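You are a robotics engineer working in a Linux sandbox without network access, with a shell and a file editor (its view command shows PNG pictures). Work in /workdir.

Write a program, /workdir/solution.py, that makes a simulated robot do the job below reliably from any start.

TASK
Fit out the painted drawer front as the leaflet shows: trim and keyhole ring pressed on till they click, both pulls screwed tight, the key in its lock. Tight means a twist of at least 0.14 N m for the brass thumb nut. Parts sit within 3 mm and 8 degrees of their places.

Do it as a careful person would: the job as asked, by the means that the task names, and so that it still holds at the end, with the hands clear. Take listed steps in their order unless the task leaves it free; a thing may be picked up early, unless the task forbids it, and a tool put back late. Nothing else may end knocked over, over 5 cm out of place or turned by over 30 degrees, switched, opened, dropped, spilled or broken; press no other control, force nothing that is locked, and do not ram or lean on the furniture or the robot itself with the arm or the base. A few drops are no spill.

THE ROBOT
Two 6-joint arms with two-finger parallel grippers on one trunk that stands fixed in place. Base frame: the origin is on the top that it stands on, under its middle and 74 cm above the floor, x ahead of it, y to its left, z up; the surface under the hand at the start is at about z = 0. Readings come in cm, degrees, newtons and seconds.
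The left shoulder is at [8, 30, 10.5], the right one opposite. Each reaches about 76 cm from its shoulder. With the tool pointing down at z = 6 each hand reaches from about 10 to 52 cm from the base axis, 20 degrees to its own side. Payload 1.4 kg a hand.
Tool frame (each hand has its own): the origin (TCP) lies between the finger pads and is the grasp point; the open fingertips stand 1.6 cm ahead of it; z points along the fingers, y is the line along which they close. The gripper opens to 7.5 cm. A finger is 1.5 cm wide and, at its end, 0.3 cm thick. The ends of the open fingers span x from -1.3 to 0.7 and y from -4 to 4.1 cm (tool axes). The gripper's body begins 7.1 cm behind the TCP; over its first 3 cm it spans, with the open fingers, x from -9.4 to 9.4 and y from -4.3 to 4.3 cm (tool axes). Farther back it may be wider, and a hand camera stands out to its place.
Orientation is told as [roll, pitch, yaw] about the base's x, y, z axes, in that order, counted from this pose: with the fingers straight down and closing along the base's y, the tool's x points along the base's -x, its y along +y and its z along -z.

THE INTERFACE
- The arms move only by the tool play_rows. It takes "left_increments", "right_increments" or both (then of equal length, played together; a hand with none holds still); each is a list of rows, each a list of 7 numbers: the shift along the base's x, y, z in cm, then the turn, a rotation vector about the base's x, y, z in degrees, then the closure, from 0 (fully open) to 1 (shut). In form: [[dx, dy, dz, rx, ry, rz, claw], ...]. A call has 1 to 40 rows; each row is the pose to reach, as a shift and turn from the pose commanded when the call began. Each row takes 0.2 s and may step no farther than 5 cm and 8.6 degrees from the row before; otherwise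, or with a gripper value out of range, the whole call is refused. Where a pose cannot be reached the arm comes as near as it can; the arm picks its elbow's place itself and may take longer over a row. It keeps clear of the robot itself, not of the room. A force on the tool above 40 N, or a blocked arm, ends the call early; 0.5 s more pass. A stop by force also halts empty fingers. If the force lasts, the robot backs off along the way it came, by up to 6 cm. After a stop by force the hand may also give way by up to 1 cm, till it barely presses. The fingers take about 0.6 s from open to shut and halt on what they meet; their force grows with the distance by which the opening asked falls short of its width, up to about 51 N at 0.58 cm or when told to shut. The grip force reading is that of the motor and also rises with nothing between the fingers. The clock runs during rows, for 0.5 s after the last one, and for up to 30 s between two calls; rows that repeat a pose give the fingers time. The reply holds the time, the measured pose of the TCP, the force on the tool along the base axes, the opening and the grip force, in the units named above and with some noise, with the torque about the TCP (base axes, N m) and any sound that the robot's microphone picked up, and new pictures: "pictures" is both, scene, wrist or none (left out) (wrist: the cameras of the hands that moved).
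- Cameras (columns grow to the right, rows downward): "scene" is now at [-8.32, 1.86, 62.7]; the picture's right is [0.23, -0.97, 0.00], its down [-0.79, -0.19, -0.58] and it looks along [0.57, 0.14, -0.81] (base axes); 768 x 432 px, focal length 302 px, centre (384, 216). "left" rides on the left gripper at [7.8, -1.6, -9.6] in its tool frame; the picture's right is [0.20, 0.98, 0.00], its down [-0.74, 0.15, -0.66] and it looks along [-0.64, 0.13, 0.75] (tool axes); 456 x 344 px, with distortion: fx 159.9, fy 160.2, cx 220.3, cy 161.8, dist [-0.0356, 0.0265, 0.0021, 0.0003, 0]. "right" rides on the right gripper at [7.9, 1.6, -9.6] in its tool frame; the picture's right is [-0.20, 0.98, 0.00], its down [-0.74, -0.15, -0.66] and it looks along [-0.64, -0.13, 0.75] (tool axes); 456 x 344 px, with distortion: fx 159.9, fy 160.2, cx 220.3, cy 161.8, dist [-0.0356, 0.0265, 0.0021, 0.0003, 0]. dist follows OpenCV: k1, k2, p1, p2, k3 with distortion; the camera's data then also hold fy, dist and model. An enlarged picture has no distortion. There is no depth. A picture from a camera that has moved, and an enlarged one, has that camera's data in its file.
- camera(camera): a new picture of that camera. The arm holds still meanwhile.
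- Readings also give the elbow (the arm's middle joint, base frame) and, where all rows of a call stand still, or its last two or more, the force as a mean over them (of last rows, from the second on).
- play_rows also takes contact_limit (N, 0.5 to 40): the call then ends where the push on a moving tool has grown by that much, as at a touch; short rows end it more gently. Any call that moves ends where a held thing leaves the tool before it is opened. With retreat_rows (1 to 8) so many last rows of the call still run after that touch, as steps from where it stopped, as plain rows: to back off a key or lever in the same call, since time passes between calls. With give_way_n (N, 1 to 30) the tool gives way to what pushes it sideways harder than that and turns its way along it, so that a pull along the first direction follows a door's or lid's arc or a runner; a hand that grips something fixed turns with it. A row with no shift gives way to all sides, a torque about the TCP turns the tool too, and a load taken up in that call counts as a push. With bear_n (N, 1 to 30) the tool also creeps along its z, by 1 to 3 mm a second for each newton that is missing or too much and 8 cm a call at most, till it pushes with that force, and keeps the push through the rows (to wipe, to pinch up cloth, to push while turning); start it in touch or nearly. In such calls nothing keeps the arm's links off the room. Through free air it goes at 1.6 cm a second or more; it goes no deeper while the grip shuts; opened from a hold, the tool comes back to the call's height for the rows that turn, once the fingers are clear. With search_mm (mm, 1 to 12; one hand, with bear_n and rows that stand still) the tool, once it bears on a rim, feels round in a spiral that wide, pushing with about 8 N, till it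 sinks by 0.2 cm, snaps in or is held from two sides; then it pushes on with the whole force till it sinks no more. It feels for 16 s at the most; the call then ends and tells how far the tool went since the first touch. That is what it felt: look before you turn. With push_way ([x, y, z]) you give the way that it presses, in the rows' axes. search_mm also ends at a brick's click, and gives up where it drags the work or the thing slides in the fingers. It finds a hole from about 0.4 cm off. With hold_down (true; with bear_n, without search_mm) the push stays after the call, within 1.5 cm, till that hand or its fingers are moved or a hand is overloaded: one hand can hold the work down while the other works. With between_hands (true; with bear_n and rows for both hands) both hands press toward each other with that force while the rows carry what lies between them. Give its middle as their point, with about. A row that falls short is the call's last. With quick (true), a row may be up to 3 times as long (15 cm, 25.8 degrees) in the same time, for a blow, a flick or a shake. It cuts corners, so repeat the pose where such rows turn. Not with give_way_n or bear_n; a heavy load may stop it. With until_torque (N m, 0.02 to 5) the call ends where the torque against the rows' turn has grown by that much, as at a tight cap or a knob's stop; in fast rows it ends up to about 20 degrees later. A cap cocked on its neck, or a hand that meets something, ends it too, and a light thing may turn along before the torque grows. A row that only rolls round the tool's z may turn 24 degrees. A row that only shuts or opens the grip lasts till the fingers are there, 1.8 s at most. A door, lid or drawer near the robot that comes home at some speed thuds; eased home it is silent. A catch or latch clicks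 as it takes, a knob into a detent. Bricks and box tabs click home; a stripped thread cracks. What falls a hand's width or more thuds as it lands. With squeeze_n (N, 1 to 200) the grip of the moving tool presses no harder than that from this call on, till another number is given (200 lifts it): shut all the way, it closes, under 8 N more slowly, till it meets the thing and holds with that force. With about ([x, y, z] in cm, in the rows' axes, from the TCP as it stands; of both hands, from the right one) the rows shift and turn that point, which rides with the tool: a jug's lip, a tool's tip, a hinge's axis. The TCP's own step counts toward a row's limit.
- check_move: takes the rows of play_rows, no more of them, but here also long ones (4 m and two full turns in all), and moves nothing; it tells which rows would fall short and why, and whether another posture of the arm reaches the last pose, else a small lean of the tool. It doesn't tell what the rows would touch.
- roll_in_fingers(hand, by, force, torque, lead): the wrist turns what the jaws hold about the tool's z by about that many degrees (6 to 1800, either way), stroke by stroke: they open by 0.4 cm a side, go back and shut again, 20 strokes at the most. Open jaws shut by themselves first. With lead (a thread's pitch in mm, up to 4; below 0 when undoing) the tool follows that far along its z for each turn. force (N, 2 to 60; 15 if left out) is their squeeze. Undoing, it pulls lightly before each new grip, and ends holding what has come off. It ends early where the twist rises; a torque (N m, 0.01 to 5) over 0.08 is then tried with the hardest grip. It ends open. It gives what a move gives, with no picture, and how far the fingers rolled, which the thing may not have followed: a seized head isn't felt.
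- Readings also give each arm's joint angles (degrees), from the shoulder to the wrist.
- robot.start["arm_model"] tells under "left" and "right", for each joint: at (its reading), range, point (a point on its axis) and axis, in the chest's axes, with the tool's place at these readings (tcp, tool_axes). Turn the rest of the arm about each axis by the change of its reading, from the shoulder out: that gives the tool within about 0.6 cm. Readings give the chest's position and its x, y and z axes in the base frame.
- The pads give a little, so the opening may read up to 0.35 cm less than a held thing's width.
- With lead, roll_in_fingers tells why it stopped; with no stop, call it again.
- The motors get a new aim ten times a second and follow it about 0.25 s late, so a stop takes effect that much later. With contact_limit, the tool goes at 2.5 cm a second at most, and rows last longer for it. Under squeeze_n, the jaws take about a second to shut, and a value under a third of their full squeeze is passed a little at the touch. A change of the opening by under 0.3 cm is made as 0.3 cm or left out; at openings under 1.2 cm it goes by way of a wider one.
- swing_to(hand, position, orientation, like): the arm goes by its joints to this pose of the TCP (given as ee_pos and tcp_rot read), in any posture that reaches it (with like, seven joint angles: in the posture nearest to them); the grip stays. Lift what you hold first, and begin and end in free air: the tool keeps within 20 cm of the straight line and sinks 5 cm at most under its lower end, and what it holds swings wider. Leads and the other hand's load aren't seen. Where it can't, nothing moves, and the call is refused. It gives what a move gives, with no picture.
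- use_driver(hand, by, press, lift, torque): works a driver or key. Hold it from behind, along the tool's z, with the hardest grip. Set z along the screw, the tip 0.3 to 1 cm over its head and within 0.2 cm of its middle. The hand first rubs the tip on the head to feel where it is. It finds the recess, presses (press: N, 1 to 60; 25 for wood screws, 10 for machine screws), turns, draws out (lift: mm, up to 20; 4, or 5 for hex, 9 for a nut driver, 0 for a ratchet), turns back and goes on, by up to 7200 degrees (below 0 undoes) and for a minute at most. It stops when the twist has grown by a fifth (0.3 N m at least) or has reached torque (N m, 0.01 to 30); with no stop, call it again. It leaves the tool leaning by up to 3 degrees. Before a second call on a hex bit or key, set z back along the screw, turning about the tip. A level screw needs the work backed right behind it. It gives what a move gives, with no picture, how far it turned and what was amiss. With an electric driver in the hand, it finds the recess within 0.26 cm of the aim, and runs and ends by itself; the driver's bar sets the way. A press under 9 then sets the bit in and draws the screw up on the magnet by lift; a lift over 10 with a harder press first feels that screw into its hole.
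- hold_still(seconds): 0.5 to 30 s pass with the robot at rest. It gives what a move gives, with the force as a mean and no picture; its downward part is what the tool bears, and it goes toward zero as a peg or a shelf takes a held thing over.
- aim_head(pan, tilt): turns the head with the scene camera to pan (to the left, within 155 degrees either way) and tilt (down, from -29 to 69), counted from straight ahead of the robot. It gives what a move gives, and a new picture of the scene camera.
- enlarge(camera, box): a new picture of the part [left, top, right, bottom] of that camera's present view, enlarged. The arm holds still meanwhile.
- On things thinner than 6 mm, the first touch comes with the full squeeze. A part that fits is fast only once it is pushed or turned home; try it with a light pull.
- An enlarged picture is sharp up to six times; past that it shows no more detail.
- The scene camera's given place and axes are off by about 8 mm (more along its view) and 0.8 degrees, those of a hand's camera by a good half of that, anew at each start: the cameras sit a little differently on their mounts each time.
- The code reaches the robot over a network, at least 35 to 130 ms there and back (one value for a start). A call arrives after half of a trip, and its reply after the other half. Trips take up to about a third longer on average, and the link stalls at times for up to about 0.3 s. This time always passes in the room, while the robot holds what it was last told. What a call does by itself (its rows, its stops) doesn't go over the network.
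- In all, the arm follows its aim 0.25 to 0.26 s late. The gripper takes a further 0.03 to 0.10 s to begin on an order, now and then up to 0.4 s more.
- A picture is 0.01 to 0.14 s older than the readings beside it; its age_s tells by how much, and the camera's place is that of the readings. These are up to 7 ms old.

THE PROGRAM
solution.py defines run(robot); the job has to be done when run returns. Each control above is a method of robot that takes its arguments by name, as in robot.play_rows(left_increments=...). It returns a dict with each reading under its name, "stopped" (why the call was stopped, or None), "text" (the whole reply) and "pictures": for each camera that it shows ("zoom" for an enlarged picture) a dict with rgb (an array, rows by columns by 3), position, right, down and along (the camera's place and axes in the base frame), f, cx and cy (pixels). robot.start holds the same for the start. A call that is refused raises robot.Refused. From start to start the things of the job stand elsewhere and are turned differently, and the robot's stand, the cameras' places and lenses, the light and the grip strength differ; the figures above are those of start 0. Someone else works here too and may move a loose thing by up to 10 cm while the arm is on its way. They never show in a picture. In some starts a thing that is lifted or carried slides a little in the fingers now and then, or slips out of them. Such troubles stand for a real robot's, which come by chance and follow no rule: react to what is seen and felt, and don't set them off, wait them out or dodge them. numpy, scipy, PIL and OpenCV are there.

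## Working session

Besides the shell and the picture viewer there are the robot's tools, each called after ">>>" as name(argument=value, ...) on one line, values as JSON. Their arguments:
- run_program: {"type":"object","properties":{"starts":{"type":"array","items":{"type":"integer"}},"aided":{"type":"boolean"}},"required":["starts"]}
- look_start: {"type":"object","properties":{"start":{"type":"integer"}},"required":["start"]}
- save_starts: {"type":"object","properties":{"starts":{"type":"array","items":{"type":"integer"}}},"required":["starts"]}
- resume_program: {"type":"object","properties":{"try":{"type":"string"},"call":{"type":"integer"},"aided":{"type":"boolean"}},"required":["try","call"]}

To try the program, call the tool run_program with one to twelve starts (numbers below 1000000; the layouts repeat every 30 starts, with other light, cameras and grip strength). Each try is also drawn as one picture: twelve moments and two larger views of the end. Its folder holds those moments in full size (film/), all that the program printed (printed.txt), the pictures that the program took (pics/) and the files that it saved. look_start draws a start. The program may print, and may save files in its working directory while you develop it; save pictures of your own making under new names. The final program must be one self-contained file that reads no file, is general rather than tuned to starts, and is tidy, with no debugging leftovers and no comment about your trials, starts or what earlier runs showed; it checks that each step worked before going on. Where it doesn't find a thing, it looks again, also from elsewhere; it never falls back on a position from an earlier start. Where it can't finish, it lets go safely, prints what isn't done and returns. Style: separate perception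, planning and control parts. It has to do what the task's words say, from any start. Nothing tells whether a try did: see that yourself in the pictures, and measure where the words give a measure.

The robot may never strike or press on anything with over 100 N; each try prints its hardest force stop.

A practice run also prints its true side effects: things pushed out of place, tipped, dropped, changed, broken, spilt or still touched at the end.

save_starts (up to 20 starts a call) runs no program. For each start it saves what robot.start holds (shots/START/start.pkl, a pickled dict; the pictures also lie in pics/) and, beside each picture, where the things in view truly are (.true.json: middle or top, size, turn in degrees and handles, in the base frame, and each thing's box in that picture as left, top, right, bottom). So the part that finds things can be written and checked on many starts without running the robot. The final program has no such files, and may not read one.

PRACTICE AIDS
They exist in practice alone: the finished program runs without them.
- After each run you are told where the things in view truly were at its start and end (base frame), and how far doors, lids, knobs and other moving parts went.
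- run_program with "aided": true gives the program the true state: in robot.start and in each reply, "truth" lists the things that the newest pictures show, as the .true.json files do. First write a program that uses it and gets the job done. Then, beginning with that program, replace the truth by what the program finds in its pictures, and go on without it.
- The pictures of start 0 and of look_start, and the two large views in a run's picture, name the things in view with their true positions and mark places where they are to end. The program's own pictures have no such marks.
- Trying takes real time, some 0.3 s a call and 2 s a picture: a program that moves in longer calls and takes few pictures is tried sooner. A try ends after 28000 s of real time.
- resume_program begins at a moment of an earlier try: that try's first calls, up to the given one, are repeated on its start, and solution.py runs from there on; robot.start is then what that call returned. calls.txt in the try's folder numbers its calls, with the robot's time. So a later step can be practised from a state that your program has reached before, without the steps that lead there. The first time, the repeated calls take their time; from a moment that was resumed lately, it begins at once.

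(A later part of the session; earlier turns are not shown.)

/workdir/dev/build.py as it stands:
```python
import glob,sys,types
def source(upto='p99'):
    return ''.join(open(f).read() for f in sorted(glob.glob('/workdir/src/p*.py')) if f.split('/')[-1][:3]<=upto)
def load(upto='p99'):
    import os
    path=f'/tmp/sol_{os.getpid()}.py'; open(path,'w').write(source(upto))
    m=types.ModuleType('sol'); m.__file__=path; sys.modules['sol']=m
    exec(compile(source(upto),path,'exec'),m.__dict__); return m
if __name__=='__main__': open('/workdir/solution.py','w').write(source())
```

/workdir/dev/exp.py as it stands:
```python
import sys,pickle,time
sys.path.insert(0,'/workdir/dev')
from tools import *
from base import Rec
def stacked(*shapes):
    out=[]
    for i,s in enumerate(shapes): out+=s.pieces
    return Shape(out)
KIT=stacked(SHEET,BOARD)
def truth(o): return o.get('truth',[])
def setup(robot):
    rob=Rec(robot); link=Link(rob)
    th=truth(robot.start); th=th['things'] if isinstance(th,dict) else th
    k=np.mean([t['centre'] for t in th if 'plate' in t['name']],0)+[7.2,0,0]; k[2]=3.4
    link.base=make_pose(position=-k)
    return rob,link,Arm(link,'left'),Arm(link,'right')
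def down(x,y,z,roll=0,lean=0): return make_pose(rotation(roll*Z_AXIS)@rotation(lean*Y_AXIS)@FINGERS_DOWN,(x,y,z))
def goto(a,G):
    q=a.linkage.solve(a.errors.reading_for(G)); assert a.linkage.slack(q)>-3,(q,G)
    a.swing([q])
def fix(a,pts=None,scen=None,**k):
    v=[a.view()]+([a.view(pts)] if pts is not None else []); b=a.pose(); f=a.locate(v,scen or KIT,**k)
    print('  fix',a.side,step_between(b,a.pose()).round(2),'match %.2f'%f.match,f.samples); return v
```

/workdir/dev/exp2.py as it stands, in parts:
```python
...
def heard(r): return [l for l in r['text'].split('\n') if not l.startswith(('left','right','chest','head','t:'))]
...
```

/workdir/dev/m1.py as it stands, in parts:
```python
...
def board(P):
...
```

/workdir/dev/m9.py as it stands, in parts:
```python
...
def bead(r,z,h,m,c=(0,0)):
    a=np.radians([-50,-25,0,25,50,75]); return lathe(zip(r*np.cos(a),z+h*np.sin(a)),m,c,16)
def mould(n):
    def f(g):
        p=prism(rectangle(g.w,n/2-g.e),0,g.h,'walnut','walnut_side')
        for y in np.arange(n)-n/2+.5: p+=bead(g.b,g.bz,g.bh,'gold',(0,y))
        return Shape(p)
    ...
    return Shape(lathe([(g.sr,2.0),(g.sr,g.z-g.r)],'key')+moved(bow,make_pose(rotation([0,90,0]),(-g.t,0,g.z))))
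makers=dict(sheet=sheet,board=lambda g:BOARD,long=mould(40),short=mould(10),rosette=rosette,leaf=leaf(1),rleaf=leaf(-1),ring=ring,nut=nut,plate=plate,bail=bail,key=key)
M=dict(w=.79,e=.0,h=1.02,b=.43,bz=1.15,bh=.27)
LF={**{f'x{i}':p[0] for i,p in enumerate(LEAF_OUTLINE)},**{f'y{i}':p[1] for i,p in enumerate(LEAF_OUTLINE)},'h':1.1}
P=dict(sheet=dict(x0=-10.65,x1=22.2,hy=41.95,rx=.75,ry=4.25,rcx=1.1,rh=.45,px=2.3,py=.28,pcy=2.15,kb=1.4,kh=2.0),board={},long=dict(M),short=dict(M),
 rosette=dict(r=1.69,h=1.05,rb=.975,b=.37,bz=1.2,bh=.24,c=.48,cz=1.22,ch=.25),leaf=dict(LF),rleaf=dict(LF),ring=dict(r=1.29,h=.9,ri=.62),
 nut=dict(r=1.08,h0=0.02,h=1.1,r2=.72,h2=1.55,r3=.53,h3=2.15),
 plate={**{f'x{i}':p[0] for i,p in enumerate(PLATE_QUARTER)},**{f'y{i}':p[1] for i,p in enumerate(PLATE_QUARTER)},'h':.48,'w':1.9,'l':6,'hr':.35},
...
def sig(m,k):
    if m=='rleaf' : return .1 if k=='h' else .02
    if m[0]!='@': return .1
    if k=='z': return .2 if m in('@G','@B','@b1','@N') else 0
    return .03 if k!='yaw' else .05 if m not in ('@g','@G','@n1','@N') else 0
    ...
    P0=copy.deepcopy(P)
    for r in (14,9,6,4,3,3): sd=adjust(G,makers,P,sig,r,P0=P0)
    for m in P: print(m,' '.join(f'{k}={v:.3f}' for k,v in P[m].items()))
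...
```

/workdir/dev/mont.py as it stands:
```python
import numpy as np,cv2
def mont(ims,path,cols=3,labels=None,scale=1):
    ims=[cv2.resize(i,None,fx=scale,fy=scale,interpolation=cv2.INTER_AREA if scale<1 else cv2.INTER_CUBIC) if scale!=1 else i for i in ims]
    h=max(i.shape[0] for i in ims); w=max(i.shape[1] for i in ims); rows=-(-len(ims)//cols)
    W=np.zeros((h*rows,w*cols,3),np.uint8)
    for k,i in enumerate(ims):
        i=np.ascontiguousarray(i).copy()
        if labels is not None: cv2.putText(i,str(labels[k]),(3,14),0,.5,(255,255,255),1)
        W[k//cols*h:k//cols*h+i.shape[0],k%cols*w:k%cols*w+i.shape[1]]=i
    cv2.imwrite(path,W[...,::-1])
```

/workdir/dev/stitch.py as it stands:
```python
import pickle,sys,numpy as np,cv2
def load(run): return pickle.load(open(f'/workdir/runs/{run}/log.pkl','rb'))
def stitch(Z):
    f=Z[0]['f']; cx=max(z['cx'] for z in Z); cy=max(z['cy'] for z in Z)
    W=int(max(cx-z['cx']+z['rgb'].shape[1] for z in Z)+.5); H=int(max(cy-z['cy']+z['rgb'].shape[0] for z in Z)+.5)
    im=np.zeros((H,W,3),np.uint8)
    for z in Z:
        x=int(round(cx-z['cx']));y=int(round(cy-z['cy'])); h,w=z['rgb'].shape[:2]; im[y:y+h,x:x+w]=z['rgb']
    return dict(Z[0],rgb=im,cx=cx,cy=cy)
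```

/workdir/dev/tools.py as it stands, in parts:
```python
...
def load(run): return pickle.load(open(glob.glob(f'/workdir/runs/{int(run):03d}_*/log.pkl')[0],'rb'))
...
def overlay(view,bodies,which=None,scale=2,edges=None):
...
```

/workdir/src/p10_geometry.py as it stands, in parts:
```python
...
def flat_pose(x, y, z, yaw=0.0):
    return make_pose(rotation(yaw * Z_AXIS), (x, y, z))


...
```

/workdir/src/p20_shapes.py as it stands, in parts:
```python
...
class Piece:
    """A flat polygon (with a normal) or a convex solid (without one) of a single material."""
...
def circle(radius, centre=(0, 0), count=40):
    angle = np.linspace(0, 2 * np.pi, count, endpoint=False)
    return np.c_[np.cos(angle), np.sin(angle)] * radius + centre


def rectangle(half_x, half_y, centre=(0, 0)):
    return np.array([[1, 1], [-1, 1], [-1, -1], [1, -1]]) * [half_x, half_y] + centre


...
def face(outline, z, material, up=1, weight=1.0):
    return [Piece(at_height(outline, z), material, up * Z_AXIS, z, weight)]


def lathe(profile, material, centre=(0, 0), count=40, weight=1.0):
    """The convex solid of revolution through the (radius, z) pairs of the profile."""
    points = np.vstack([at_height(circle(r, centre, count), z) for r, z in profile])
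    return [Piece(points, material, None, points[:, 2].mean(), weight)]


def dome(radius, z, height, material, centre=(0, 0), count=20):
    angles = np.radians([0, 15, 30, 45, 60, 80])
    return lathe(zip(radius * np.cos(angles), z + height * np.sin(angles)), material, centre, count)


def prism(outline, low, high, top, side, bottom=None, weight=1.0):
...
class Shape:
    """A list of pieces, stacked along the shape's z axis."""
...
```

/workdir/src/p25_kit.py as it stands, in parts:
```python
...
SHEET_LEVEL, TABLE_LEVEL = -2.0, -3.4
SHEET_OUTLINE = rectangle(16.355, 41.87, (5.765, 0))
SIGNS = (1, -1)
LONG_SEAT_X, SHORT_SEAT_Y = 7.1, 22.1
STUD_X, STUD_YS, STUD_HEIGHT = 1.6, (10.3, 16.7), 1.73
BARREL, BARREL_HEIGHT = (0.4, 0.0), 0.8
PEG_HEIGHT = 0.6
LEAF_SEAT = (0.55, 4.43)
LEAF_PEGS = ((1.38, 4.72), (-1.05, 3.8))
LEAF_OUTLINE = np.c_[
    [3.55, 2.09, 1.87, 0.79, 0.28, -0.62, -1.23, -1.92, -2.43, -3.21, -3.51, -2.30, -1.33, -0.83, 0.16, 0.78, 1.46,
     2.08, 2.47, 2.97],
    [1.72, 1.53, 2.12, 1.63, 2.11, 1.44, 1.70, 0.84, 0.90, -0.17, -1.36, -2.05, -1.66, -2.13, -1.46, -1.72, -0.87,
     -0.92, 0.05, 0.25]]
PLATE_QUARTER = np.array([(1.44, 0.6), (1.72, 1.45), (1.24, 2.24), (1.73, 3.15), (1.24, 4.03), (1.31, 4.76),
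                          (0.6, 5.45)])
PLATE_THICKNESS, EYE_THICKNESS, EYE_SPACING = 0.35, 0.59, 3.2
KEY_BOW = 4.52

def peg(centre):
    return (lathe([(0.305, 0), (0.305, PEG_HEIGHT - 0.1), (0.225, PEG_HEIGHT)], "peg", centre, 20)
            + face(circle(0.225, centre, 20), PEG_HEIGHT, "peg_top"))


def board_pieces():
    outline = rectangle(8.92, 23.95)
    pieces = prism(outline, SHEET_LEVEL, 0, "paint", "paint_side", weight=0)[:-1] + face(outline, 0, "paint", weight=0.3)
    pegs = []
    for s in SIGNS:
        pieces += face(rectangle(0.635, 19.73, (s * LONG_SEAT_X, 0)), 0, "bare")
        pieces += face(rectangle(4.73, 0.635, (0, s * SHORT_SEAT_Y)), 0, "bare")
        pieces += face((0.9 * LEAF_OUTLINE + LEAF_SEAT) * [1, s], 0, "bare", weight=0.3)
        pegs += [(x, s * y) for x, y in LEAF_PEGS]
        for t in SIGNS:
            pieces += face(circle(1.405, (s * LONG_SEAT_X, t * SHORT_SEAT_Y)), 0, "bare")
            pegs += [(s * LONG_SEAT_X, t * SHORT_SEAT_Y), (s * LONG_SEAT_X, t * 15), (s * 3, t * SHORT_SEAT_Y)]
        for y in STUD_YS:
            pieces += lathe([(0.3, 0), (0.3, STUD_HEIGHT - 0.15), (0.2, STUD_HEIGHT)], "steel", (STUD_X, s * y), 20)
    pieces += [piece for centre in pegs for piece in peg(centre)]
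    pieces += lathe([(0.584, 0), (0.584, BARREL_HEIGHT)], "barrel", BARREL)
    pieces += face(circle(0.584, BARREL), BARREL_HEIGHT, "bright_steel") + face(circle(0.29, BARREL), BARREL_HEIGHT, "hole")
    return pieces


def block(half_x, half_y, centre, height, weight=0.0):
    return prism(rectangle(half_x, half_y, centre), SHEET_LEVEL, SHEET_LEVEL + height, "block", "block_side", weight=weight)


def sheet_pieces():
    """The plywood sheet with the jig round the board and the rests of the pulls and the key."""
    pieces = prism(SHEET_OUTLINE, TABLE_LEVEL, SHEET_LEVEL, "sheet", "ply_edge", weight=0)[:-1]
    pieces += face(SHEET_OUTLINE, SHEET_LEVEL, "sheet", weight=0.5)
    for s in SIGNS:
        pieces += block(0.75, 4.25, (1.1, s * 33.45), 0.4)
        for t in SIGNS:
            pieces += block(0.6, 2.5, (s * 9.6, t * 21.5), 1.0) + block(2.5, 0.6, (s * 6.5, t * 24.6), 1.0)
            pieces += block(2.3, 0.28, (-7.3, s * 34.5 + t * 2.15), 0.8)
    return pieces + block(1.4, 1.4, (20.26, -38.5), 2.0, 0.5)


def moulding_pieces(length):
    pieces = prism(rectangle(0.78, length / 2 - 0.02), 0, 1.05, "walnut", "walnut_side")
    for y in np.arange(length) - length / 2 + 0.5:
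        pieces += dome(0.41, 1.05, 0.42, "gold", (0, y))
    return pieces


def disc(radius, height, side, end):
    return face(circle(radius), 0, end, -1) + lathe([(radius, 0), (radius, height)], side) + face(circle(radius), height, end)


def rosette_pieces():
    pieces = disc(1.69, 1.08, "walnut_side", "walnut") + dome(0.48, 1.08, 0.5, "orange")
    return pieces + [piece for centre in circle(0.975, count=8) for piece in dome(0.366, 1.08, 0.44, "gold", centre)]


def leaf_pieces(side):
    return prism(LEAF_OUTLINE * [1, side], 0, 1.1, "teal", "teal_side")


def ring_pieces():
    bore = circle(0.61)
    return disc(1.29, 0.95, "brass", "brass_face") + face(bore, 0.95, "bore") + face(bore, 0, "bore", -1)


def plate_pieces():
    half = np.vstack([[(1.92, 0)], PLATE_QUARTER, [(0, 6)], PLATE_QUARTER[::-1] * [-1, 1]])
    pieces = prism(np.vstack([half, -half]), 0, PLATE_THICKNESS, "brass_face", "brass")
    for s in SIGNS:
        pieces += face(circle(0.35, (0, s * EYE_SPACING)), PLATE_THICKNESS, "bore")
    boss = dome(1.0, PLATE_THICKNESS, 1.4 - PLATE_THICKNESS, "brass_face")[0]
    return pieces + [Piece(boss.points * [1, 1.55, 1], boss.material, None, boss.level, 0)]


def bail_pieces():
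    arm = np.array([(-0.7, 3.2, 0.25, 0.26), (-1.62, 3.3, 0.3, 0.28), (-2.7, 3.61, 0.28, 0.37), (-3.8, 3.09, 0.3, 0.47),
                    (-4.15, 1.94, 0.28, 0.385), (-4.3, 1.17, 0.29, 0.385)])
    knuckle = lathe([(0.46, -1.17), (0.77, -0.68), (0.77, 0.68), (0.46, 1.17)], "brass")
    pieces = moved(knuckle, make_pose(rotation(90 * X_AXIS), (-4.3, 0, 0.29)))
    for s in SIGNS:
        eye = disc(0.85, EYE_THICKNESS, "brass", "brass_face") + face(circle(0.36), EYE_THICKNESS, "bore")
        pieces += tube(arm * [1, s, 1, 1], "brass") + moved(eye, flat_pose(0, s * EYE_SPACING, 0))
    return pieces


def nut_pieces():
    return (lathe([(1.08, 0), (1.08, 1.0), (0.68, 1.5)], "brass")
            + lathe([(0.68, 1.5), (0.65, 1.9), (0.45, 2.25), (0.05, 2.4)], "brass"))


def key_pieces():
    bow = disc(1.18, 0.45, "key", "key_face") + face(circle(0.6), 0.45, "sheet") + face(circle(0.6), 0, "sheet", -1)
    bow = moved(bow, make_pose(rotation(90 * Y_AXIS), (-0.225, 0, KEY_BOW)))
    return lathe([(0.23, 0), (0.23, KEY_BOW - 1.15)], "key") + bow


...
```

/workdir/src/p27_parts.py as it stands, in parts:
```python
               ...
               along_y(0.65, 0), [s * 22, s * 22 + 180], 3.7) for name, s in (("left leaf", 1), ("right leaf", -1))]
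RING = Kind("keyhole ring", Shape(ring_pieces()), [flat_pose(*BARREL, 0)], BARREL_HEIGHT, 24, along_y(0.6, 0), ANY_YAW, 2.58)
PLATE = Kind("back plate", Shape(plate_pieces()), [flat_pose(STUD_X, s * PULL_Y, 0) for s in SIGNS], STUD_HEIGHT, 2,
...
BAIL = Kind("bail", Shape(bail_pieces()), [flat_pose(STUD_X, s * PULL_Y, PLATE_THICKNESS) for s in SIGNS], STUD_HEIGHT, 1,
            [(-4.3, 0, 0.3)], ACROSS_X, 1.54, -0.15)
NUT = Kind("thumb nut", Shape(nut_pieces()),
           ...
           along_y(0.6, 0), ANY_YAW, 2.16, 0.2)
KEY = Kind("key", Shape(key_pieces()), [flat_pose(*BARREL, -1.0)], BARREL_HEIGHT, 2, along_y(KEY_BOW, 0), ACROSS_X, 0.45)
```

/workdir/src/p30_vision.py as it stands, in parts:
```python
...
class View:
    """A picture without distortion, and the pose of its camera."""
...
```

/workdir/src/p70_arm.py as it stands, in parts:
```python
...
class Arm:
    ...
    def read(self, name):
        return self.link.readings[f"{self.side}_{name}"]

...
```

View /workdir/pics/w.png

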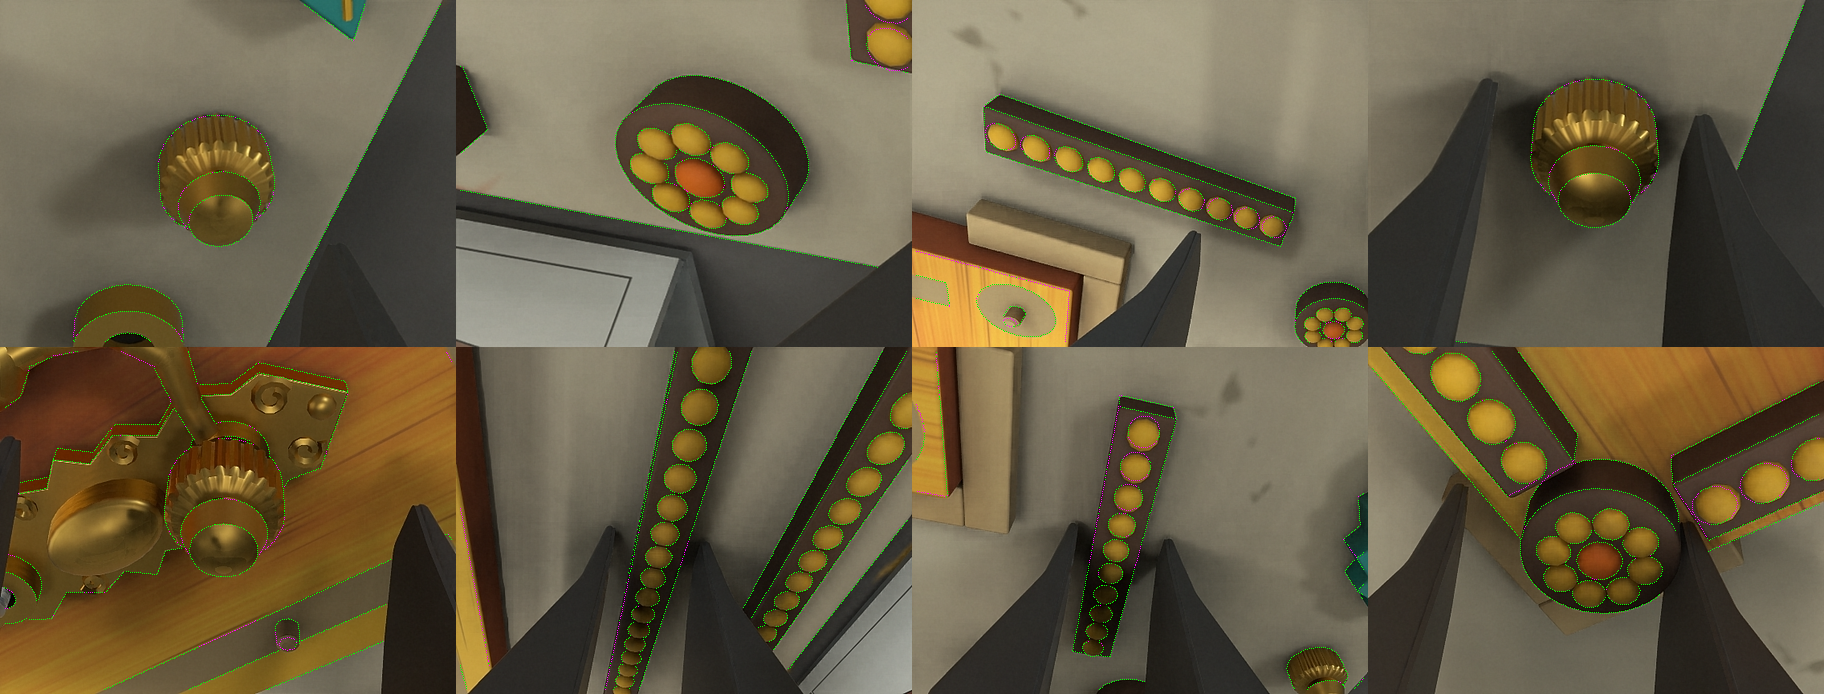

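```bash
cd /workdir/dev; python3 - <<'E'
s=open('m9.py').read()
s=s.replace("for y in np.arange(n)-n/2+.5: p+=","for y in (np.arange(n)-n/2+.5)*(1-g.p/(n/2)): p+=").replace("M=dict(w=.79,","M=dict(p=0.05,w=.79,")
s=s.replace("makers=dict(sheet=sheet,board=lambda g:BOARD,","""def board(g):
    outline=rectangle(g.hx,g.hy); p=prism(outline,Z,0,'paint','paint_side',weight=0)[:-1]+face(outline,0,'paint',weight=.3); pegs=[]
    for s in SIGNS:
        p+=face(rectangle(g.pw,g.pl,(s*7.1,0)),0,'bare')+face(rectangle(g.ps,g.pw,(0,s*22.1)),0,'bare')+face((.9*LEAF_OUTLINE+LEAF_SEAT)*[1,s],0,'bare',weight=.3)
        pegs+=[(g.ax,s*g.ay),(g.bx,s*g.by)]
        for t in SIGNS:
            p+=face(circle(g.pr,(s*7.1,t*22.1)),0,'bare'); pegs+=[(s*7.1,t*22.1),(s*7.1,t*15),(s*3,t*22.1)]
        for y in STUD_YS: p+=lathe([(g.sr,0),(g.sr,g.sh-g.sc),(g.st,g.sh)],'steel',(1.6,s*y),20)
    for c in pegs: p+=lathe([(g.r,0),(g.r,g.h-g.c),(g.rt,g.h)],'peg',c,20)+face(circle(g.rt,c,20),g.h,'peg_top')
    return Shape(p+lathe([(g.br,0),(g.br,g.bh)],'barrel',BARREL)+face(circle(g.br,BARREL),g.bh,'bright_steel')+face(circle(g.kr,BARREL),g.bh,'hole'))
makers=dict(sheet=sheet,board=board,""")
s=s.replace("board={}","board=dict(hx=8.92,hy=23.95,pw=.635,pl=19.73,ps=4.73,pr=1.405,ax=1.38,ay=4.72,bx=-1.05,by=3.8,sr=.3,sh=1.73,sc=.15,st=.2,r=.305,h=.6,c=.1,rt=.225,br=.584,bh=.8,kr=.29)")
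s=s.replace("r=1.08,h0=0.02,h=1.1,r2=.72,h2=1.55,r3=.53,h3=2.15","r=1.12,h0=0.1,h=1.03,r2=.79,h2=1.6,r3=.6,h3=2.09")
s=s.replace("    if k=='z': return","    if m in('@L','@SS','@RR','@F') and k!='yaw' and k!='z': return .02\n    if k=='z': return")
open('m9.py','w').write(s)
E
python3 m9.py | tail -33 | cut -c1-500 | grep -v rleaf;  cat > t.py <<'E'
from tools import *
P,G=pickle.load(open('/workdir/pics/m9.pkl','rb'))
def ov(g,k):
    vs,bs=G[g]; v=View(*vs[k]); b=[(Shape([Piece(*p) for p in s]),q) for s,q in bs]
    return overlay(v,b,range(len(b)-1),scale=1)
ims=[ov(*x) for x in [(5,1),(5,3),(6,1),(6,2),(14,1),(17,1),(29,1),(34,1)]]
mont(ims,'/workdir/pics/w.png',4)
E
python3 t.py
```

```text
sheet x0=-10.662 x1=22.218 hy=41.928 rx=0.795 ry=4.290 rcx=1.115 rh=0.433 px=2.083 py=0.286 pcy=2.195 kb=1.404 kh=1.989
board hx=8.943 hy=23.941 pw=0.631 pl=19.730 ps=4.727 pr=1.406 ax=1.296 ay=4.700 bx=-1.095 by=3.801 sr=0.299 sh=1.743 sc=0.230 st=0.198 r=0.299 h=0.555 c=-0.049 rt=0.274 br=0.583 bh=0.794 kr=0.290
long p=0.089 w=0.787 e=0.034 h=1.032 b=0.438 bz=1.144 bh=0.228
short p=0.108 w=0.783 e=0.013 h=1.030 b=0.437 bz=1.136 bh=0.210
rosette r=1.692 h=1.071 rb=0.983 b=0.368 bz=1.236 bh=0.181 c=0.480 cz=1.238 ch=0.241
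leaf x0=3.577 x1=2.112 x2=1.884 x3=0.802 x4=0.287 x5=-0.600 x6=-1.213 x7=-1.904 x8=-2.418 x9=-3.197 x10=-3.497 x11=-2.269 x12=-1.324 x13=-0.808 x14=0.177 x15=0.800 x16=1.489 x17=2.105 x18=2.491 x19=2.996 y0=1.726 y1=1.544 y2=2.120 y3=1.651 y4=2.123 y5=1.452 y6=1.714 y7=0.853 y8=0.914 y9=-0.147 y10=-1.356 y11=-2.038 y12=-1.645 y13=-2.123 y14=-1.454 y15=-1.713 y16=-0.853 y17=-0.907 y18=0.043 y19=0.258 h=1.118
ring r=1.297 h=0.900 ri=0.622
nut r=1.135 h0=0.119 h=1.025 r2=0.796 h2=1.603 r3=0.606 h3=2.083
plate x0=1.401 x1=1.693 x2=1.197 x3=1.680 x4=1.190 x5=1.286 x6=0.581 y0=0.597 y1=1.423 y2=2.200 y3=3.120 y4=4.004 y5=4.712 y6=5.415 h=0.465 w=1.889 l=5.994 hr=0.355
bail r0=0.268 x1=-1.573 y1=3.292 r1=0.277 x2=-2.710 y2=3.607 r2=0.368 x3=-3.804 y3=3.100 r3=0.465 x4=-4.157 y4=1.955 r4=0.386 kx=-4.297 kz=0.309 kl=0.681 kl2=1.162 kr=0.770 kr2=0.466 er=0.848 eh=0.597 hr=0.358
key r=1.204 t=0.230 z=4.600 ri=0.600 sr=0.236
@l1 x=14.603 y=-0.013 z=-2.000 yaw=-0.007
@l2 x=19.412 y=-0.024 z=-2.000 yaw=-0.007
@s1 x=10.822 y=28.996 z=-2.000 yaw=9.000
@r1 x=19.317 y=25.005 z=-2.000 yaw=0.001
@r2 x=20.110 y=31.508 z=-2.000 yaw=0.002
@r3 x=20.082 y=-31.520 z=-2.000 yaw=-0.013
@f1 x=8.131 y=38.556 z=-2.000 yaw=-0.000
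@f2 x=8.133 y=-38.585 z=-2.000 yaw=-0.004
@g x=20.311 y=38.497 z=-2.000 yaw=0.000
@n1 x=15.326 y=39.001 z=-2.000 yaw=0.000
@p1 x=-7.199 y=34.495 z=-1.200 yaw=0.007
@b1 x=1.000 y=33.496 z=-1.500 yaw=0.003
@k x=20.322 y=-38.503 z=-2.000 yaw=-0.055
@L x=7.098 y=-0.015 z=0.000 yaw=-0.001
@SS x=-0.004 y=22.099 z=0.000 yaw=8.990
@RR x=7.101 y=22.094 z=0.000 yaw=-0.042
@F x=0.558 y=4.417 z=0.000 yaw=-0.001
@G x=0.419 y=-0.029 z=0.224 yaw=0.000
@PP x=1.612 y=13.516 z=0.000 yaw=-0.089
@B x=1.672 y=13.531 z=0.504 yaw=0.008
@N x=1.600 y=16.692 z=1.610 yaw=0.000
```

View /workdir/pics/w.png

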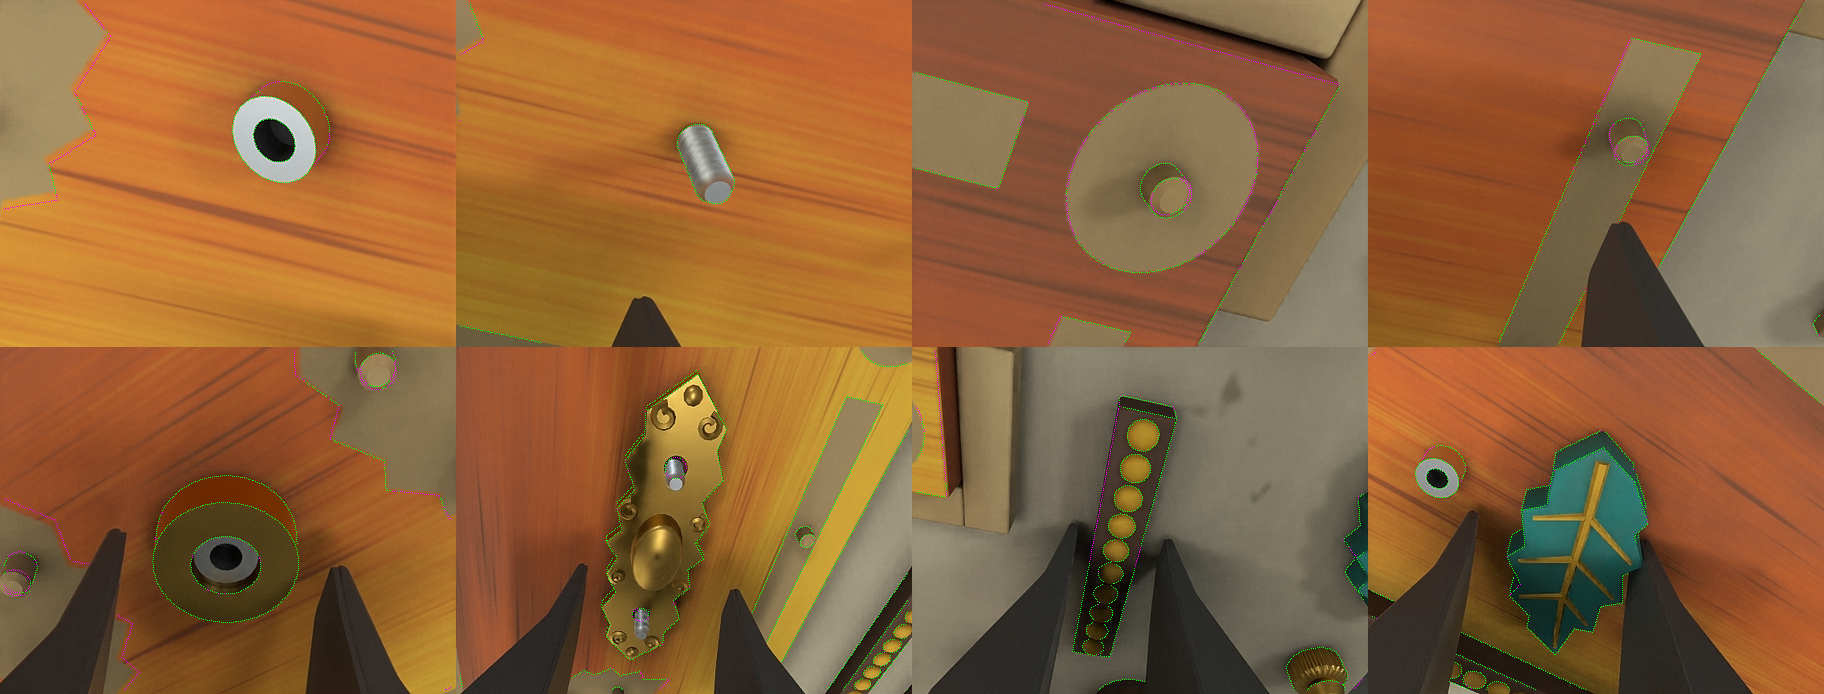

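```bash
cd /workdir/dev; python3 - <<'E'
s=open('m9.py').read()
s=s.replace("face((.9*LEAF_OUTLINE+LEAF_SEAT)*[1,s],0,'bare',weight=.3)","face(((1-g.ls/3)*LEAF_OUTLINE+[g.lx,g.ly])*[1,s],0,'bare')")
s=s.replace("board=dict(hx=8.92,","board=dict(ls=.3,lx=.5,ly=4.4,hx=8.94,").replace("ax=1.38,ay=4.72,bx=-1.05","ax=1.3,ay=4.7,bx=-1.1")
s=s.replace("lathe([(g.r,0),(g.r,g.h-g.c),(g.rt,g.h)],'peg',c,20)+face(circle(g.rt,c,20),g.h,'peg_top')","lathe([(g.r,0),(g.r,g.h-g.c)],'peg',c,20)+lathe([(g.r,g.h-g.c),(g.rt,g.h)],'peg_top',c,20)")
s=s.replace("M=dict(p=0.05","M=dict(p=0.1")
s=s.replace("(14,9,6,4,3,3)","(14,12,9,9,6,4,3,3)")
open('m9.py','w').write(s)
E
python3 m9.py | tail -33 | cut -c1-500 | grep -E "^(board|long|short|@F|@G|leaf)"; python3 t.py
```

```text
board ls=0.390 lx=0.510 ly=4.444 hx=8.952 hy=23.938 pw=0.631 pl=19.731 ps=4.730 pr=1.406 ax=1.300 ay=4.700 bx=-1.103 by=3.805 sr=0.299 sh=1.752 sc=0.234 st=0.196 r=0.296 h=0.683 c=0.110 rt=0.200 br=0.583 bh=0.807 kr=0.290
long p=0.089 w=0.787 e=0.037 h=1.032 b=0.438 bz=1.145 bh=0.224
short p=0.108 w=0.783 e=0.014 h=1.030 b=0.436 bz=1.136 bh=0.212
leaf x0=3.587 x1=2.125 x2=1.894 x3=0.810 x4=0.301 x5=-0.593 x6=-1.200 x7=-1.896 x8=-2.407 x9=-3.189 x10=-3.490 x11=-2.265 x12=-1.317 x13=-0.801 x14=0.182 x15=0.809 x16=1.491 x17=2.110 x18=2.500 x19=3.003 y0=1.720 y1=1.539 y2=2.114 y3=1.649 y4=2.121 y5=1.452 y6=1.714 y7=0.852 y8=0.917 y9=-0.145 y10=-1.351 y11=-2.037 y12=-1.646 y13=-2.123 y14=-1.456 y15=-1.715 y16=-0.856 y17=-0.912 y18=0.039 y19=0.251 h=1.116
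@F x=0.554 y=4.420 z=0.000 yaw=0.007
@G x=0.404 y=0.001 z=0.183 yaw=0.000
```

View /workdir/pics/w.png

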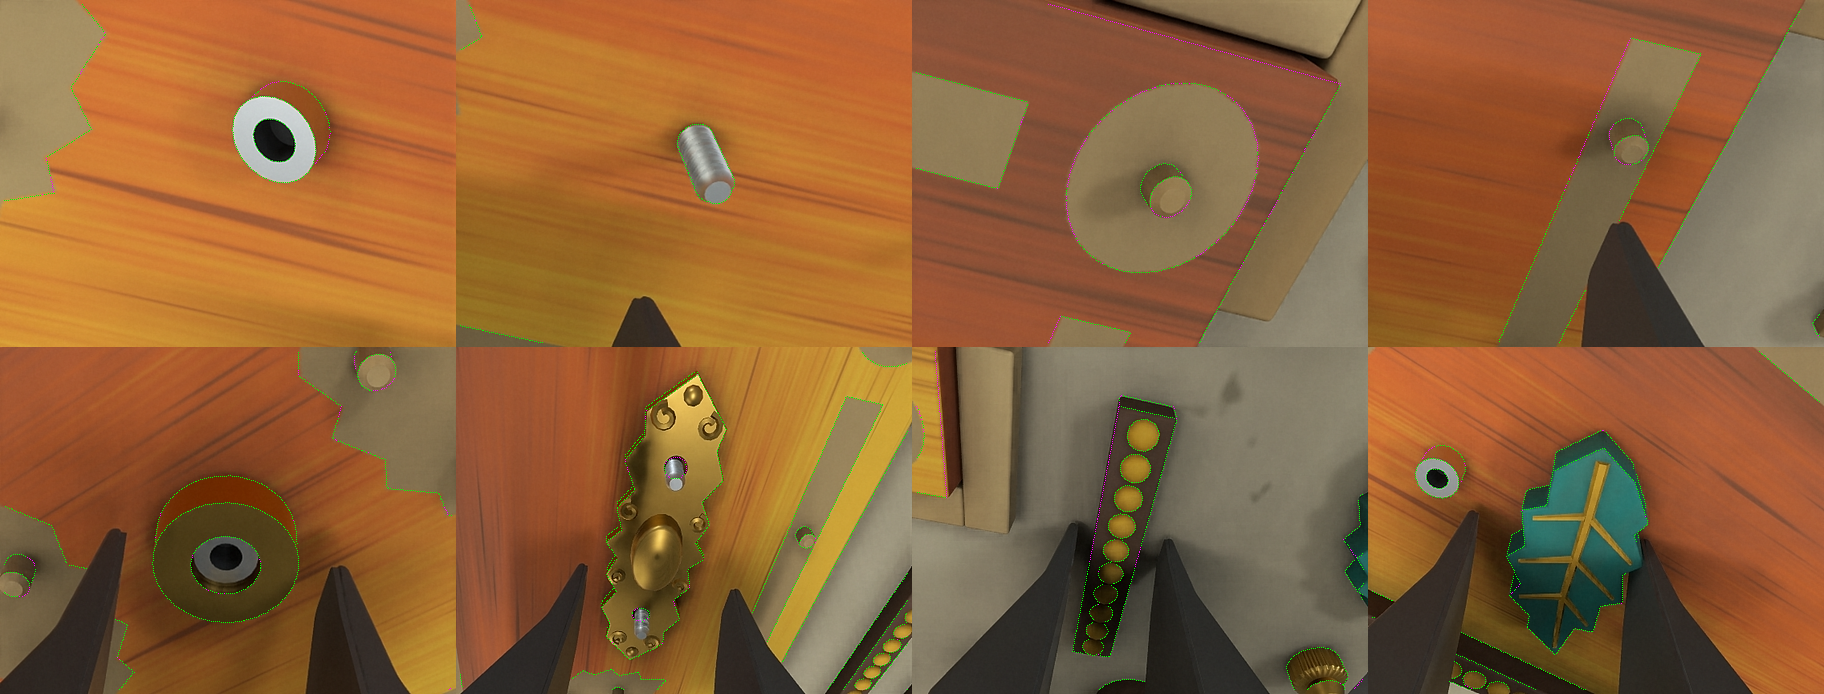

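```bash
cd /workdir; python3 - <<'E'
import re,pickle,numpy as np
P,_=pickle.load(open('pics/m9.pkl','rb'))
s=open('src/p25_kit.py').read()
def rep(a,b):
    global s
    assert a in s,a
    s=s.replace(a,b)
rep("rectangle(16.355, 41.87, (5.765, 0))","rectangle(16.44, 41.93, (5.78, 0))")
rep("(10.3, 16.7), 1.73","(10.3, 16.7), 1.75")
rep("PEG_HEIGHT = 0.6","PEG_HEIGHT = 0.69")
rep("LEAF_SEAT = (0.55, 4.43)","LEAF_SEAT = (0.555, 4.42)")
rep("((1.38, 4.72), (-1.05, 3.8))","((1.3, 4.7), (-1.1, 3.8))")
xs=[round(P['leaf'][f'x{i}'],2) for i in range(20)]; ys=[round(P['leaf'][f'y{i}'],2) for i in range(20)]
f=lambda v:', '.join('%.2f'%x for x in v)
s=re.sub(r"LEAF_OUTLINE = np.c_\[.*?\]\]\n",f"LEAF_OUTLINE = np.c_[\n    [{f(xs[:10])},\n     {f(xs[10:])}],\n    [{f(ys[:10])},\n     {f(ys[10:])}]]\n",s,flags=re.S)
s=re.sub(r"PLATE_QUARTER = .*?\]\)\n","PLATE_QUARTER = np.array([(1.4, 0.6), (1.7, 1.42), (1.2, 2.2), (1.68, 3.12), (1.19, 4.0), (1.29, 4.71), (0.58, 5.42)])\n",s,flags=re.S)
rep("0.35, 0.59, 3.2","0.5, 0.6, 3.2")
rep("KEY_BOW = 4.52","KEY_BOW, KEY_HOLDER = 4.6, (20.3, -38.5)")
rep('''    return (lathe([(0.305, 0), (0.305, PEG_HEIGHT - 0.1), (0.225, PEG_HEIGHT)], "peg", centre, 20)
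            + face(circle(0.225, centre, 20), PEG_HEIGHT, "peg_top"))''','''    return (lathe([(0.3, 0), (0.3, PEG_HEIGHT - 0.11)], "peg", centre, 20)
            + lathe([(0.3, PEG_HEIGHT - 0.11), (0.2, PEG_HEIGHT)], "peg_top", centre, 20))''')
rep("rectangle(8.92, 23.95)","rectangle(8.95, 23.94)")
s=s.replace("0.635","0.63")
rep('face((0.9 * LEAF_OUTLINE + LEAF_SEAT) * [1, s], 0, "bare", weight=0.3)','face((0.87 * LEAF_OUTLINE + [0.5, 4.445]) * [1, s], 0, "bare")')
rep("(0.3, STUD_HEIGHT - 0.15)","(0.3, STUD_HEIGHT - 0.23)")
rep("block(0.75, 4.25, (1.1, s * 33.45), 0.4)","block(0.8, 4.29, (1.1, s * 33.5), 0.45, 0.3)")
rep("block(2.3, 0.28, (-7.3, s * 34.5 + t * 2.15), 0.8)","block(2.08, 0.29, (-7.2, s * 34.5 + t * 2.2), 0.8)")
rep("block(1.4, 1.4, (20.26, -38.5), 2.0, 0.5)","block(1.4, 1.4, KEY_HOLDER, 2.0, 0.5)")
rep('''    pieces = prism(rectangle(0.78, length / 2 - 0.02), 0, 1.05, "walnut", "walnut_side")
    for y in np.arange(length) - length / 2 + 0.5:
        pieces += dome(0.41, 1.05, 0.42, "gold", (0, y))
''','''    pieces = prism(rectangle(0.785, length / 2 - 0.02), 0, 1.03, "walnut", "walnut_side")
    for y in np.linspace(-1, 1, length) * (length / 2 - 0.595):
        pieces += bead(0.437, 1.14, 0.22, "gold", (0, y))
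''')
rep('''disc(1.69, 1.08, "walnut_side", "walnut") + dome(0.48, 1.08, 0.5, "orange")''','''disc(1.69, 1.07, "walnut_side", "walnut") + bead(0.48, 1.24, 0.24, "orange")''')
rep('''circle(0.975, count=8) for piece in dome(0.366, 1.08, 0.44, "gold", centre)''','''circle(0.983, count=8) for piece in bead(0.368, 1.24, 0.18, "gold", centre)''')
rep('0, 1.1, "teal"','0, 1.11, "teal"')
rep('''    bore = circle(0.61)
    return disc(1.29, 0.95, "brass", "brass_face") + face(bore, 0.95, "bore")''','''    bore = circle(0.62)
    return disc(1.3, 0.9, "brass", "brass_face") + face(bore, 0.9, "bore")''')
rep("[(1.92, 0)]","[(1.89, 0)]")
rep('''    pieces = prism(np.vstack([half, -half]), 0, PLATE_THICKNESS, "brass_face", "brass")
    for s in SIGNS:
        pieces += face(circle(0.35, (0, s * EYE_SPACING)), PLATE_THICKNESS, "bore")
    boss = dome(1.0, PLATE_THICKNESS, 1.4 - PLATE_THICKNESS, "brass_face")[0]
    return pieces + [Piece(boss.points * [1, 1.55, 1], boss.material, None, boss.level, 0)]''','''    pieces = prism(np.vstack([half, -half]), 0, 0.47, "brass_face", "brass")
    for s in SIGNS:
        hole = circle(0.355, (0, s * EYE_SPACING))
        pieces += face(hole, 0.47, "bore") + face(hole, 0, "bore", -1)
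    boss = lathe([(0.9, 0.47), (0.9, 1.15), (0.5, 1.4)], "brass_face")[0]
    return pieces + [Piece(boss.points * [1, 1.6, 1], boss.material, None, boss.level, 0)]''')
s=re.sub(r"    arm = np.array\(\[\(-0.7, 3.2.*?\]\)\n","""    arm = np.array([(-0.7, 3.2, 0.3, 0.27), (-1.57, 3.29, 0.3, 0.28), (-2.71, 3.61, 0.3, 0.37), (-3.8, 3.1, 0.3, 0.465),
                    (-4.16, 1.95, 0.3, 0.385), (-4.3, 1.16, 0.3, 0.385)])
""",s,flags=re.S)
rep("(-4.3, 0, 0.29)","(-4.3, 0, 0.3)")
rep('''        eye = disc(0.85, EYE_THICKNESS, "brass", "brass_face") + face(circle(0.36), EYE_THICKNESS, "bore")
''','''        eye = washer(0.85, 0.36, EYE_THICKNESS, "brass", "brass_face")
''')
rep('''def rosette_pieces():''','''def washer(radius, bore, height, side, end):
    return disc(radius, height, side, end) + face(circle(bore), height, "bore") + face(circle(bore), 0, "bore", -1)


def rosette_pieces():''')
s=re.sub(r"def ring_pieces\(\):.*?\n\n\n","",s,flags=re.S)
s=re.sub(r"def nut_pieces\(\):.*?\n\n\n",'''def nut_pieces():
    return (lathe([(1.135, 0.12), (1.135, 1.025)], "brass") + lathe([(0.95, 0), (0.95, 1.3)], "brass", weight=0)
            + lathe([(0.795, 1.6), (0.605, 2.085)], "bore") + lathe([(0.605, 2.085), (0.12, 2.4)], "brass_face"))


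''',s,flags=re.S)
rep('''disc(1.18, 0.45, "key", "key_face") + face(circle(0.6), 0.45, "sheet") + face(circle(0.6), 0, "sheet", -1)''','''washer(1.2, 0.6, 0.46, "key", "key_face")''')
rep("(-0.225, 0, KEY_BOW)","(-0.23, 0, KEY_BOW)")
rep("lathe([(0.23, 0), (0.23, KEY_BOW - 1.15)]","lathe([(0.236, 0), (0.236, KEY_BOW - 1.2)]")
open('src/p25_kit.py','w').write(s)
s=open('src/p20_shapes.py').read()
s=re.sub(r"def dome\(.*?\n\n\n",'''def bead(radius, z, half_height, material, centre=(0, 0)):
    angles = np.radians([-50, -25, 0, 25, 50, 75])
    return lathe(zip(radius * np.cos(angles), z + half_height * np.sin(angles)), material, centre, 16)


''',s,flags=re.S)
open('src/p20_shapes.py','w').write(s)
s=open('src/p27_parts.py').read()
rep("Shape(ring_pieces())",'Shape(washer(1.3, 0.62, 0.9, "brass", "brass_face"))')
rep("flat_pose(*BARREL, -1.0)","flat_pose(*BARREL, -1.2)")
open('src/p27_parts.py','w').write(s)
E
sed -i 's/ + lathe(\[(0.95, 0), (0.95, 1.3)\], "brass", weight=0)//' src/p25_kit.py
grep -n "nut_pieces" -A3 src/p25_kit.py; tail -8 runs/013*/calls.txt | cut -c1-200
cat > solution.py <<'E'
import sys
sys.path.insert(0,'/workdir/dev')
from exp2 import *
def run(robot):
    for i in range(4):
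        r=robot.roll_in_fingers(hand='left',by=1800,force=15,torque=.2,lead=1); print(r['t'],r['left_ee_pos'],r['left_tcp_rot'],r['left_moment'],r['stopped'],heard(r),[k for k in r if not k.startswith(('left','right'))])
        p=robot.enlarge(camera='left',box=[150,110,290,215]); print([t for t in p.get('truth',[]) if 'nut' in t['name']])
        if r['stopped'] or 'tight' in r['text'] or 'twist' in r['text']: break
E
```

```text
113:def nut_pieces():
114-    return (lathe([(1.135, 0.12), (1.135, 1.025)], "brass")
115-            + lathe([(0.795, 1.6), (0.605, 2.085)], "bore") + lathe([(0.605, 2.085), (0.12, 2.4)], "brass_face"))
116-
258 179.5 s enlarge
259 179.6 s enlarge
260 182.3 s play_rows
261 182.3 s enlarge
262 182.4 s enlarge
263 233.9 s roll_in_fingers
264 234.0 s enlarge
265 234.0 s enlarge
```

>>> resume_program(try="013_start12", call=263, aided=true)

```text
start 12: the program ran to its end; ended at 521 s after 8 calls; force stops 0; side effects: none; picture: runs/014_start12/film.png
truly, at the start (base frame, cm): brass back plate middle [22.0, 36.5, 2.9], turned -90.0 degrees; brass bail pull middle [28.1, 35.5, 2.2], turned -90.0 degrees; brass back plate middle [22.0, -32.5, 2.9], turned -90.0 degrees; brass bail pull middle [28.1, -31.5, 2.2], turned -90.0 degrees; drawer key middle [49.5, -36.5, 4.3], turned -90.0 degrees; long moulding middle [43.8, 2.0, 2.1], turned -90.0 degrees; short moulding middle [40.0, 31.0, 2.1], turned -90.0 degrees; left carved leaf middle [37.3, 40.5, 2.0], turned -90.0 degrees; corner rosette middle [48.5, 27.0, 2.1], turned -90.0 degrees; corner rosette middle [49.3, 33.5, 2.1], turned -90.0 degrees; brass thumb nut middle [31.0, 49.4, 1.0], turned -166.0 degrees; brass thumb nut middle [44.5, 41.0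, 2.6], turned 90.0 degrees; long moulding middle [48.6, 2.0, 2.1], turned -90.0 degrees; short moulding middle [17.0, -27.4, 0.7], turned 177.0 degrees; right carved leaf middle [37.3, -36.5, 2.0], turned -90.0 degrees; corner rosette middle [44.1, -25.7, 2.1], turned 102.0 degrees
truly, at the end (base frame, cm): brass back plate middle [30.8, 15.5, 4.1], turned -91.0 degrees; brass bail pull middle [28.7, 15.5, 4.2], turned -90.0 degrees; brass back plate middle [22.0, -32.5, 2.9], turned -90.0 degrees; brass bail pull middle [28.1, -31.5, 2.2], turned -90.0 degrees; drawer key middle [29.5, 2.1, 5.1], turned -91.0 degrees; long moulding middle [43.8, 2.0, 2.1], turned -90.0 degrees; short moulding middle [40.0, 31.0, 2.1], turned -90.0 degrees; left carved leaf middle [37.3, 40.5, 2.0], turned -90.0 degrees; corner rosette middle [48.5, 27.0, 2.1], turned -90.0 degrees; corner rosette middle [49.3, 33.5, 2.1], turned -90.0 degrees; brass thumb nut middle [31.0, 49.4, 1.0], turned -166.0 degrees; brass thumb nut middle [30.7, 18.7, 5.9], turned 117.0 degrees; long moulding middle [48.6, 2.0, 2.1], turned -90.0 degrees; short moulding middle [17.0, -27.4, 0.7], turned 177.0 degrees; right carved leaf middle [37.3, -36.5, 2.0], turned -90.0 degrees; corner rosette middle [44.1, -25.7, 2.1], turned 102.0 degrees
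302.4 [31.07, 18.98, 6.91] [-3.1, 0.4, -123.9] [-0.01, -0.01, 0.01] None ['fingers rolled: 266.0', 'strokes: 3'] ['stopped', 'text', 't', 'chest position', 'chest axes', 'head pan, tilt', 'fingers rolled', 'strokes', 'truth', 'pictures']
[{'name': 'brass thumb nut', 'centre': [31.0, 49.4, 1.0], 'size': [2.2, 2.2, 2.4], 'yaw': -166.0, 'tilt': 120, 'foot_top_z': [-0.7, 2.6]}, {'name': 'brass thumb nut', 'centre': [30.8, 18.7, 6.1], 'size': [2.2, 2.2, 2.4], 'yaw': 126.0, 'tilt': 0, 'foot_top_z': [4.9, 7.3]}]
370.1 [31.11, 19.09, 7.0] [-2.6, 0.3, -128.4] [-0.02, 0.01, 0.01] None ['fingers rolled: 181.0', 'strokes: 3'] ['stopped', 'text', 't', 'chest position', 'chest axes', 'head pan, tilt', 'fingers rolled', 'strokes', 'truth', 'pictures']
[{'name': 'brass thumb nut', 'centre': [31.0, 49.4, 1.0], 'size': [2.2, 2.2, 2.4], 'yaw': -166.0, 'tilt': 120, 'foot_top_z': [-0.7, 2.6]}, {'name': 'brass thumb nut', 'centre': [30.7, 18.7, 6.1], 'size': [2.2, 2.2, 2.4], 'yaw': -52.0, 'tilt': 0, 'foot_top_z': [4.9, 7.3]}]
453.7 [31.02, 19.08, 7.31] [-2.1, 0.6, -124.2] [-0.03, 0.03, 0.01] None ['fingers rolled: 377.0', 'strokes: 4'] ['stopped', 'text', 't', 'chest position', 'chest axes', 'head pan, tilt', 'fingers rolled', 'strokes', 'truth', 'pictures']
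[{'name': 'brass thumb nut', 'centre': [31.0, 49.4, 1.0], 'size': [2.2, 2.2, 2.4], 'yaw': -166.0, 'tilt': 120, 'foot_top_z': [-0.7, 2.6]}, {'name': 'brass thumb nut', 'centre': [30.7, 18.7, 6.0], 'size': [2.2, 2.2, 2.4], 'yaw': -65.0, 'tilt': 0, 'foot_top_z': [4.8, 7.2]}]
520.6 [31.35, 19.31, 6.94] [-1.5, 1.0, -121.7] [-0.02, 0.01, 0.01] None ['fingers rolled: 181.0', 'strokes: 3'] ['stopped', 'text', 't', 'chest position', 'chest axes', 'head pan, tilt', 'fingers rolled', 'strokes', 'truth', 'pictures']
[{'name': 'brass thumb nut', 'centre': [31.0, 49.4, 1.0], 'size': [2.2, 2.2, 2.4], 'yaw': -166.0, 'tilt': 120, 'foot_top_z': [-0.7, 2.6]}, {'name': 'brass thumb nut', 'centre': [30.7, 18.7, 5.9], 'size': [2.2, 2.2, 2.4], 'yaw': 117.0, 'tilt': 0, 'foot_top_z': [4.7, 7.1]}]
```

```bash
cd /workdir; cat > solution.py <<'E'
import sys
sys.path.insert(0,'/workdir/dev')
from exp2 import *
def run(robot):
    for i in range(8):
        t=time.time()
        r=robot.roll_in_fingers(hand='left',by=1800,force=25,torque=.2,lead=1); print(time.time()-t,r['t'],r['left_ee_pos'],r['left_tcp_rot'],r['left_moment'],r['stopped'],heard(r),[k for k in r if not k.startswith(('left','right'))])
        p=robot.enlarge(camera='left',box=[150,110,290,215]); print([t for t in p.get('truth',[]) if 'nut' in t['name']][1:])
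        if r['stopped'] or len(heard(r))>2: break
    print(r['text'])
E
cat runs/014*/calls.txt | tail -5
```

```text
267 370.1 s enlarge
268 453.7 s roll_in_fingers
269 453.7 s enlarge
270 520.6 s roll_in_fingers
271 520.7 s enlarge
```

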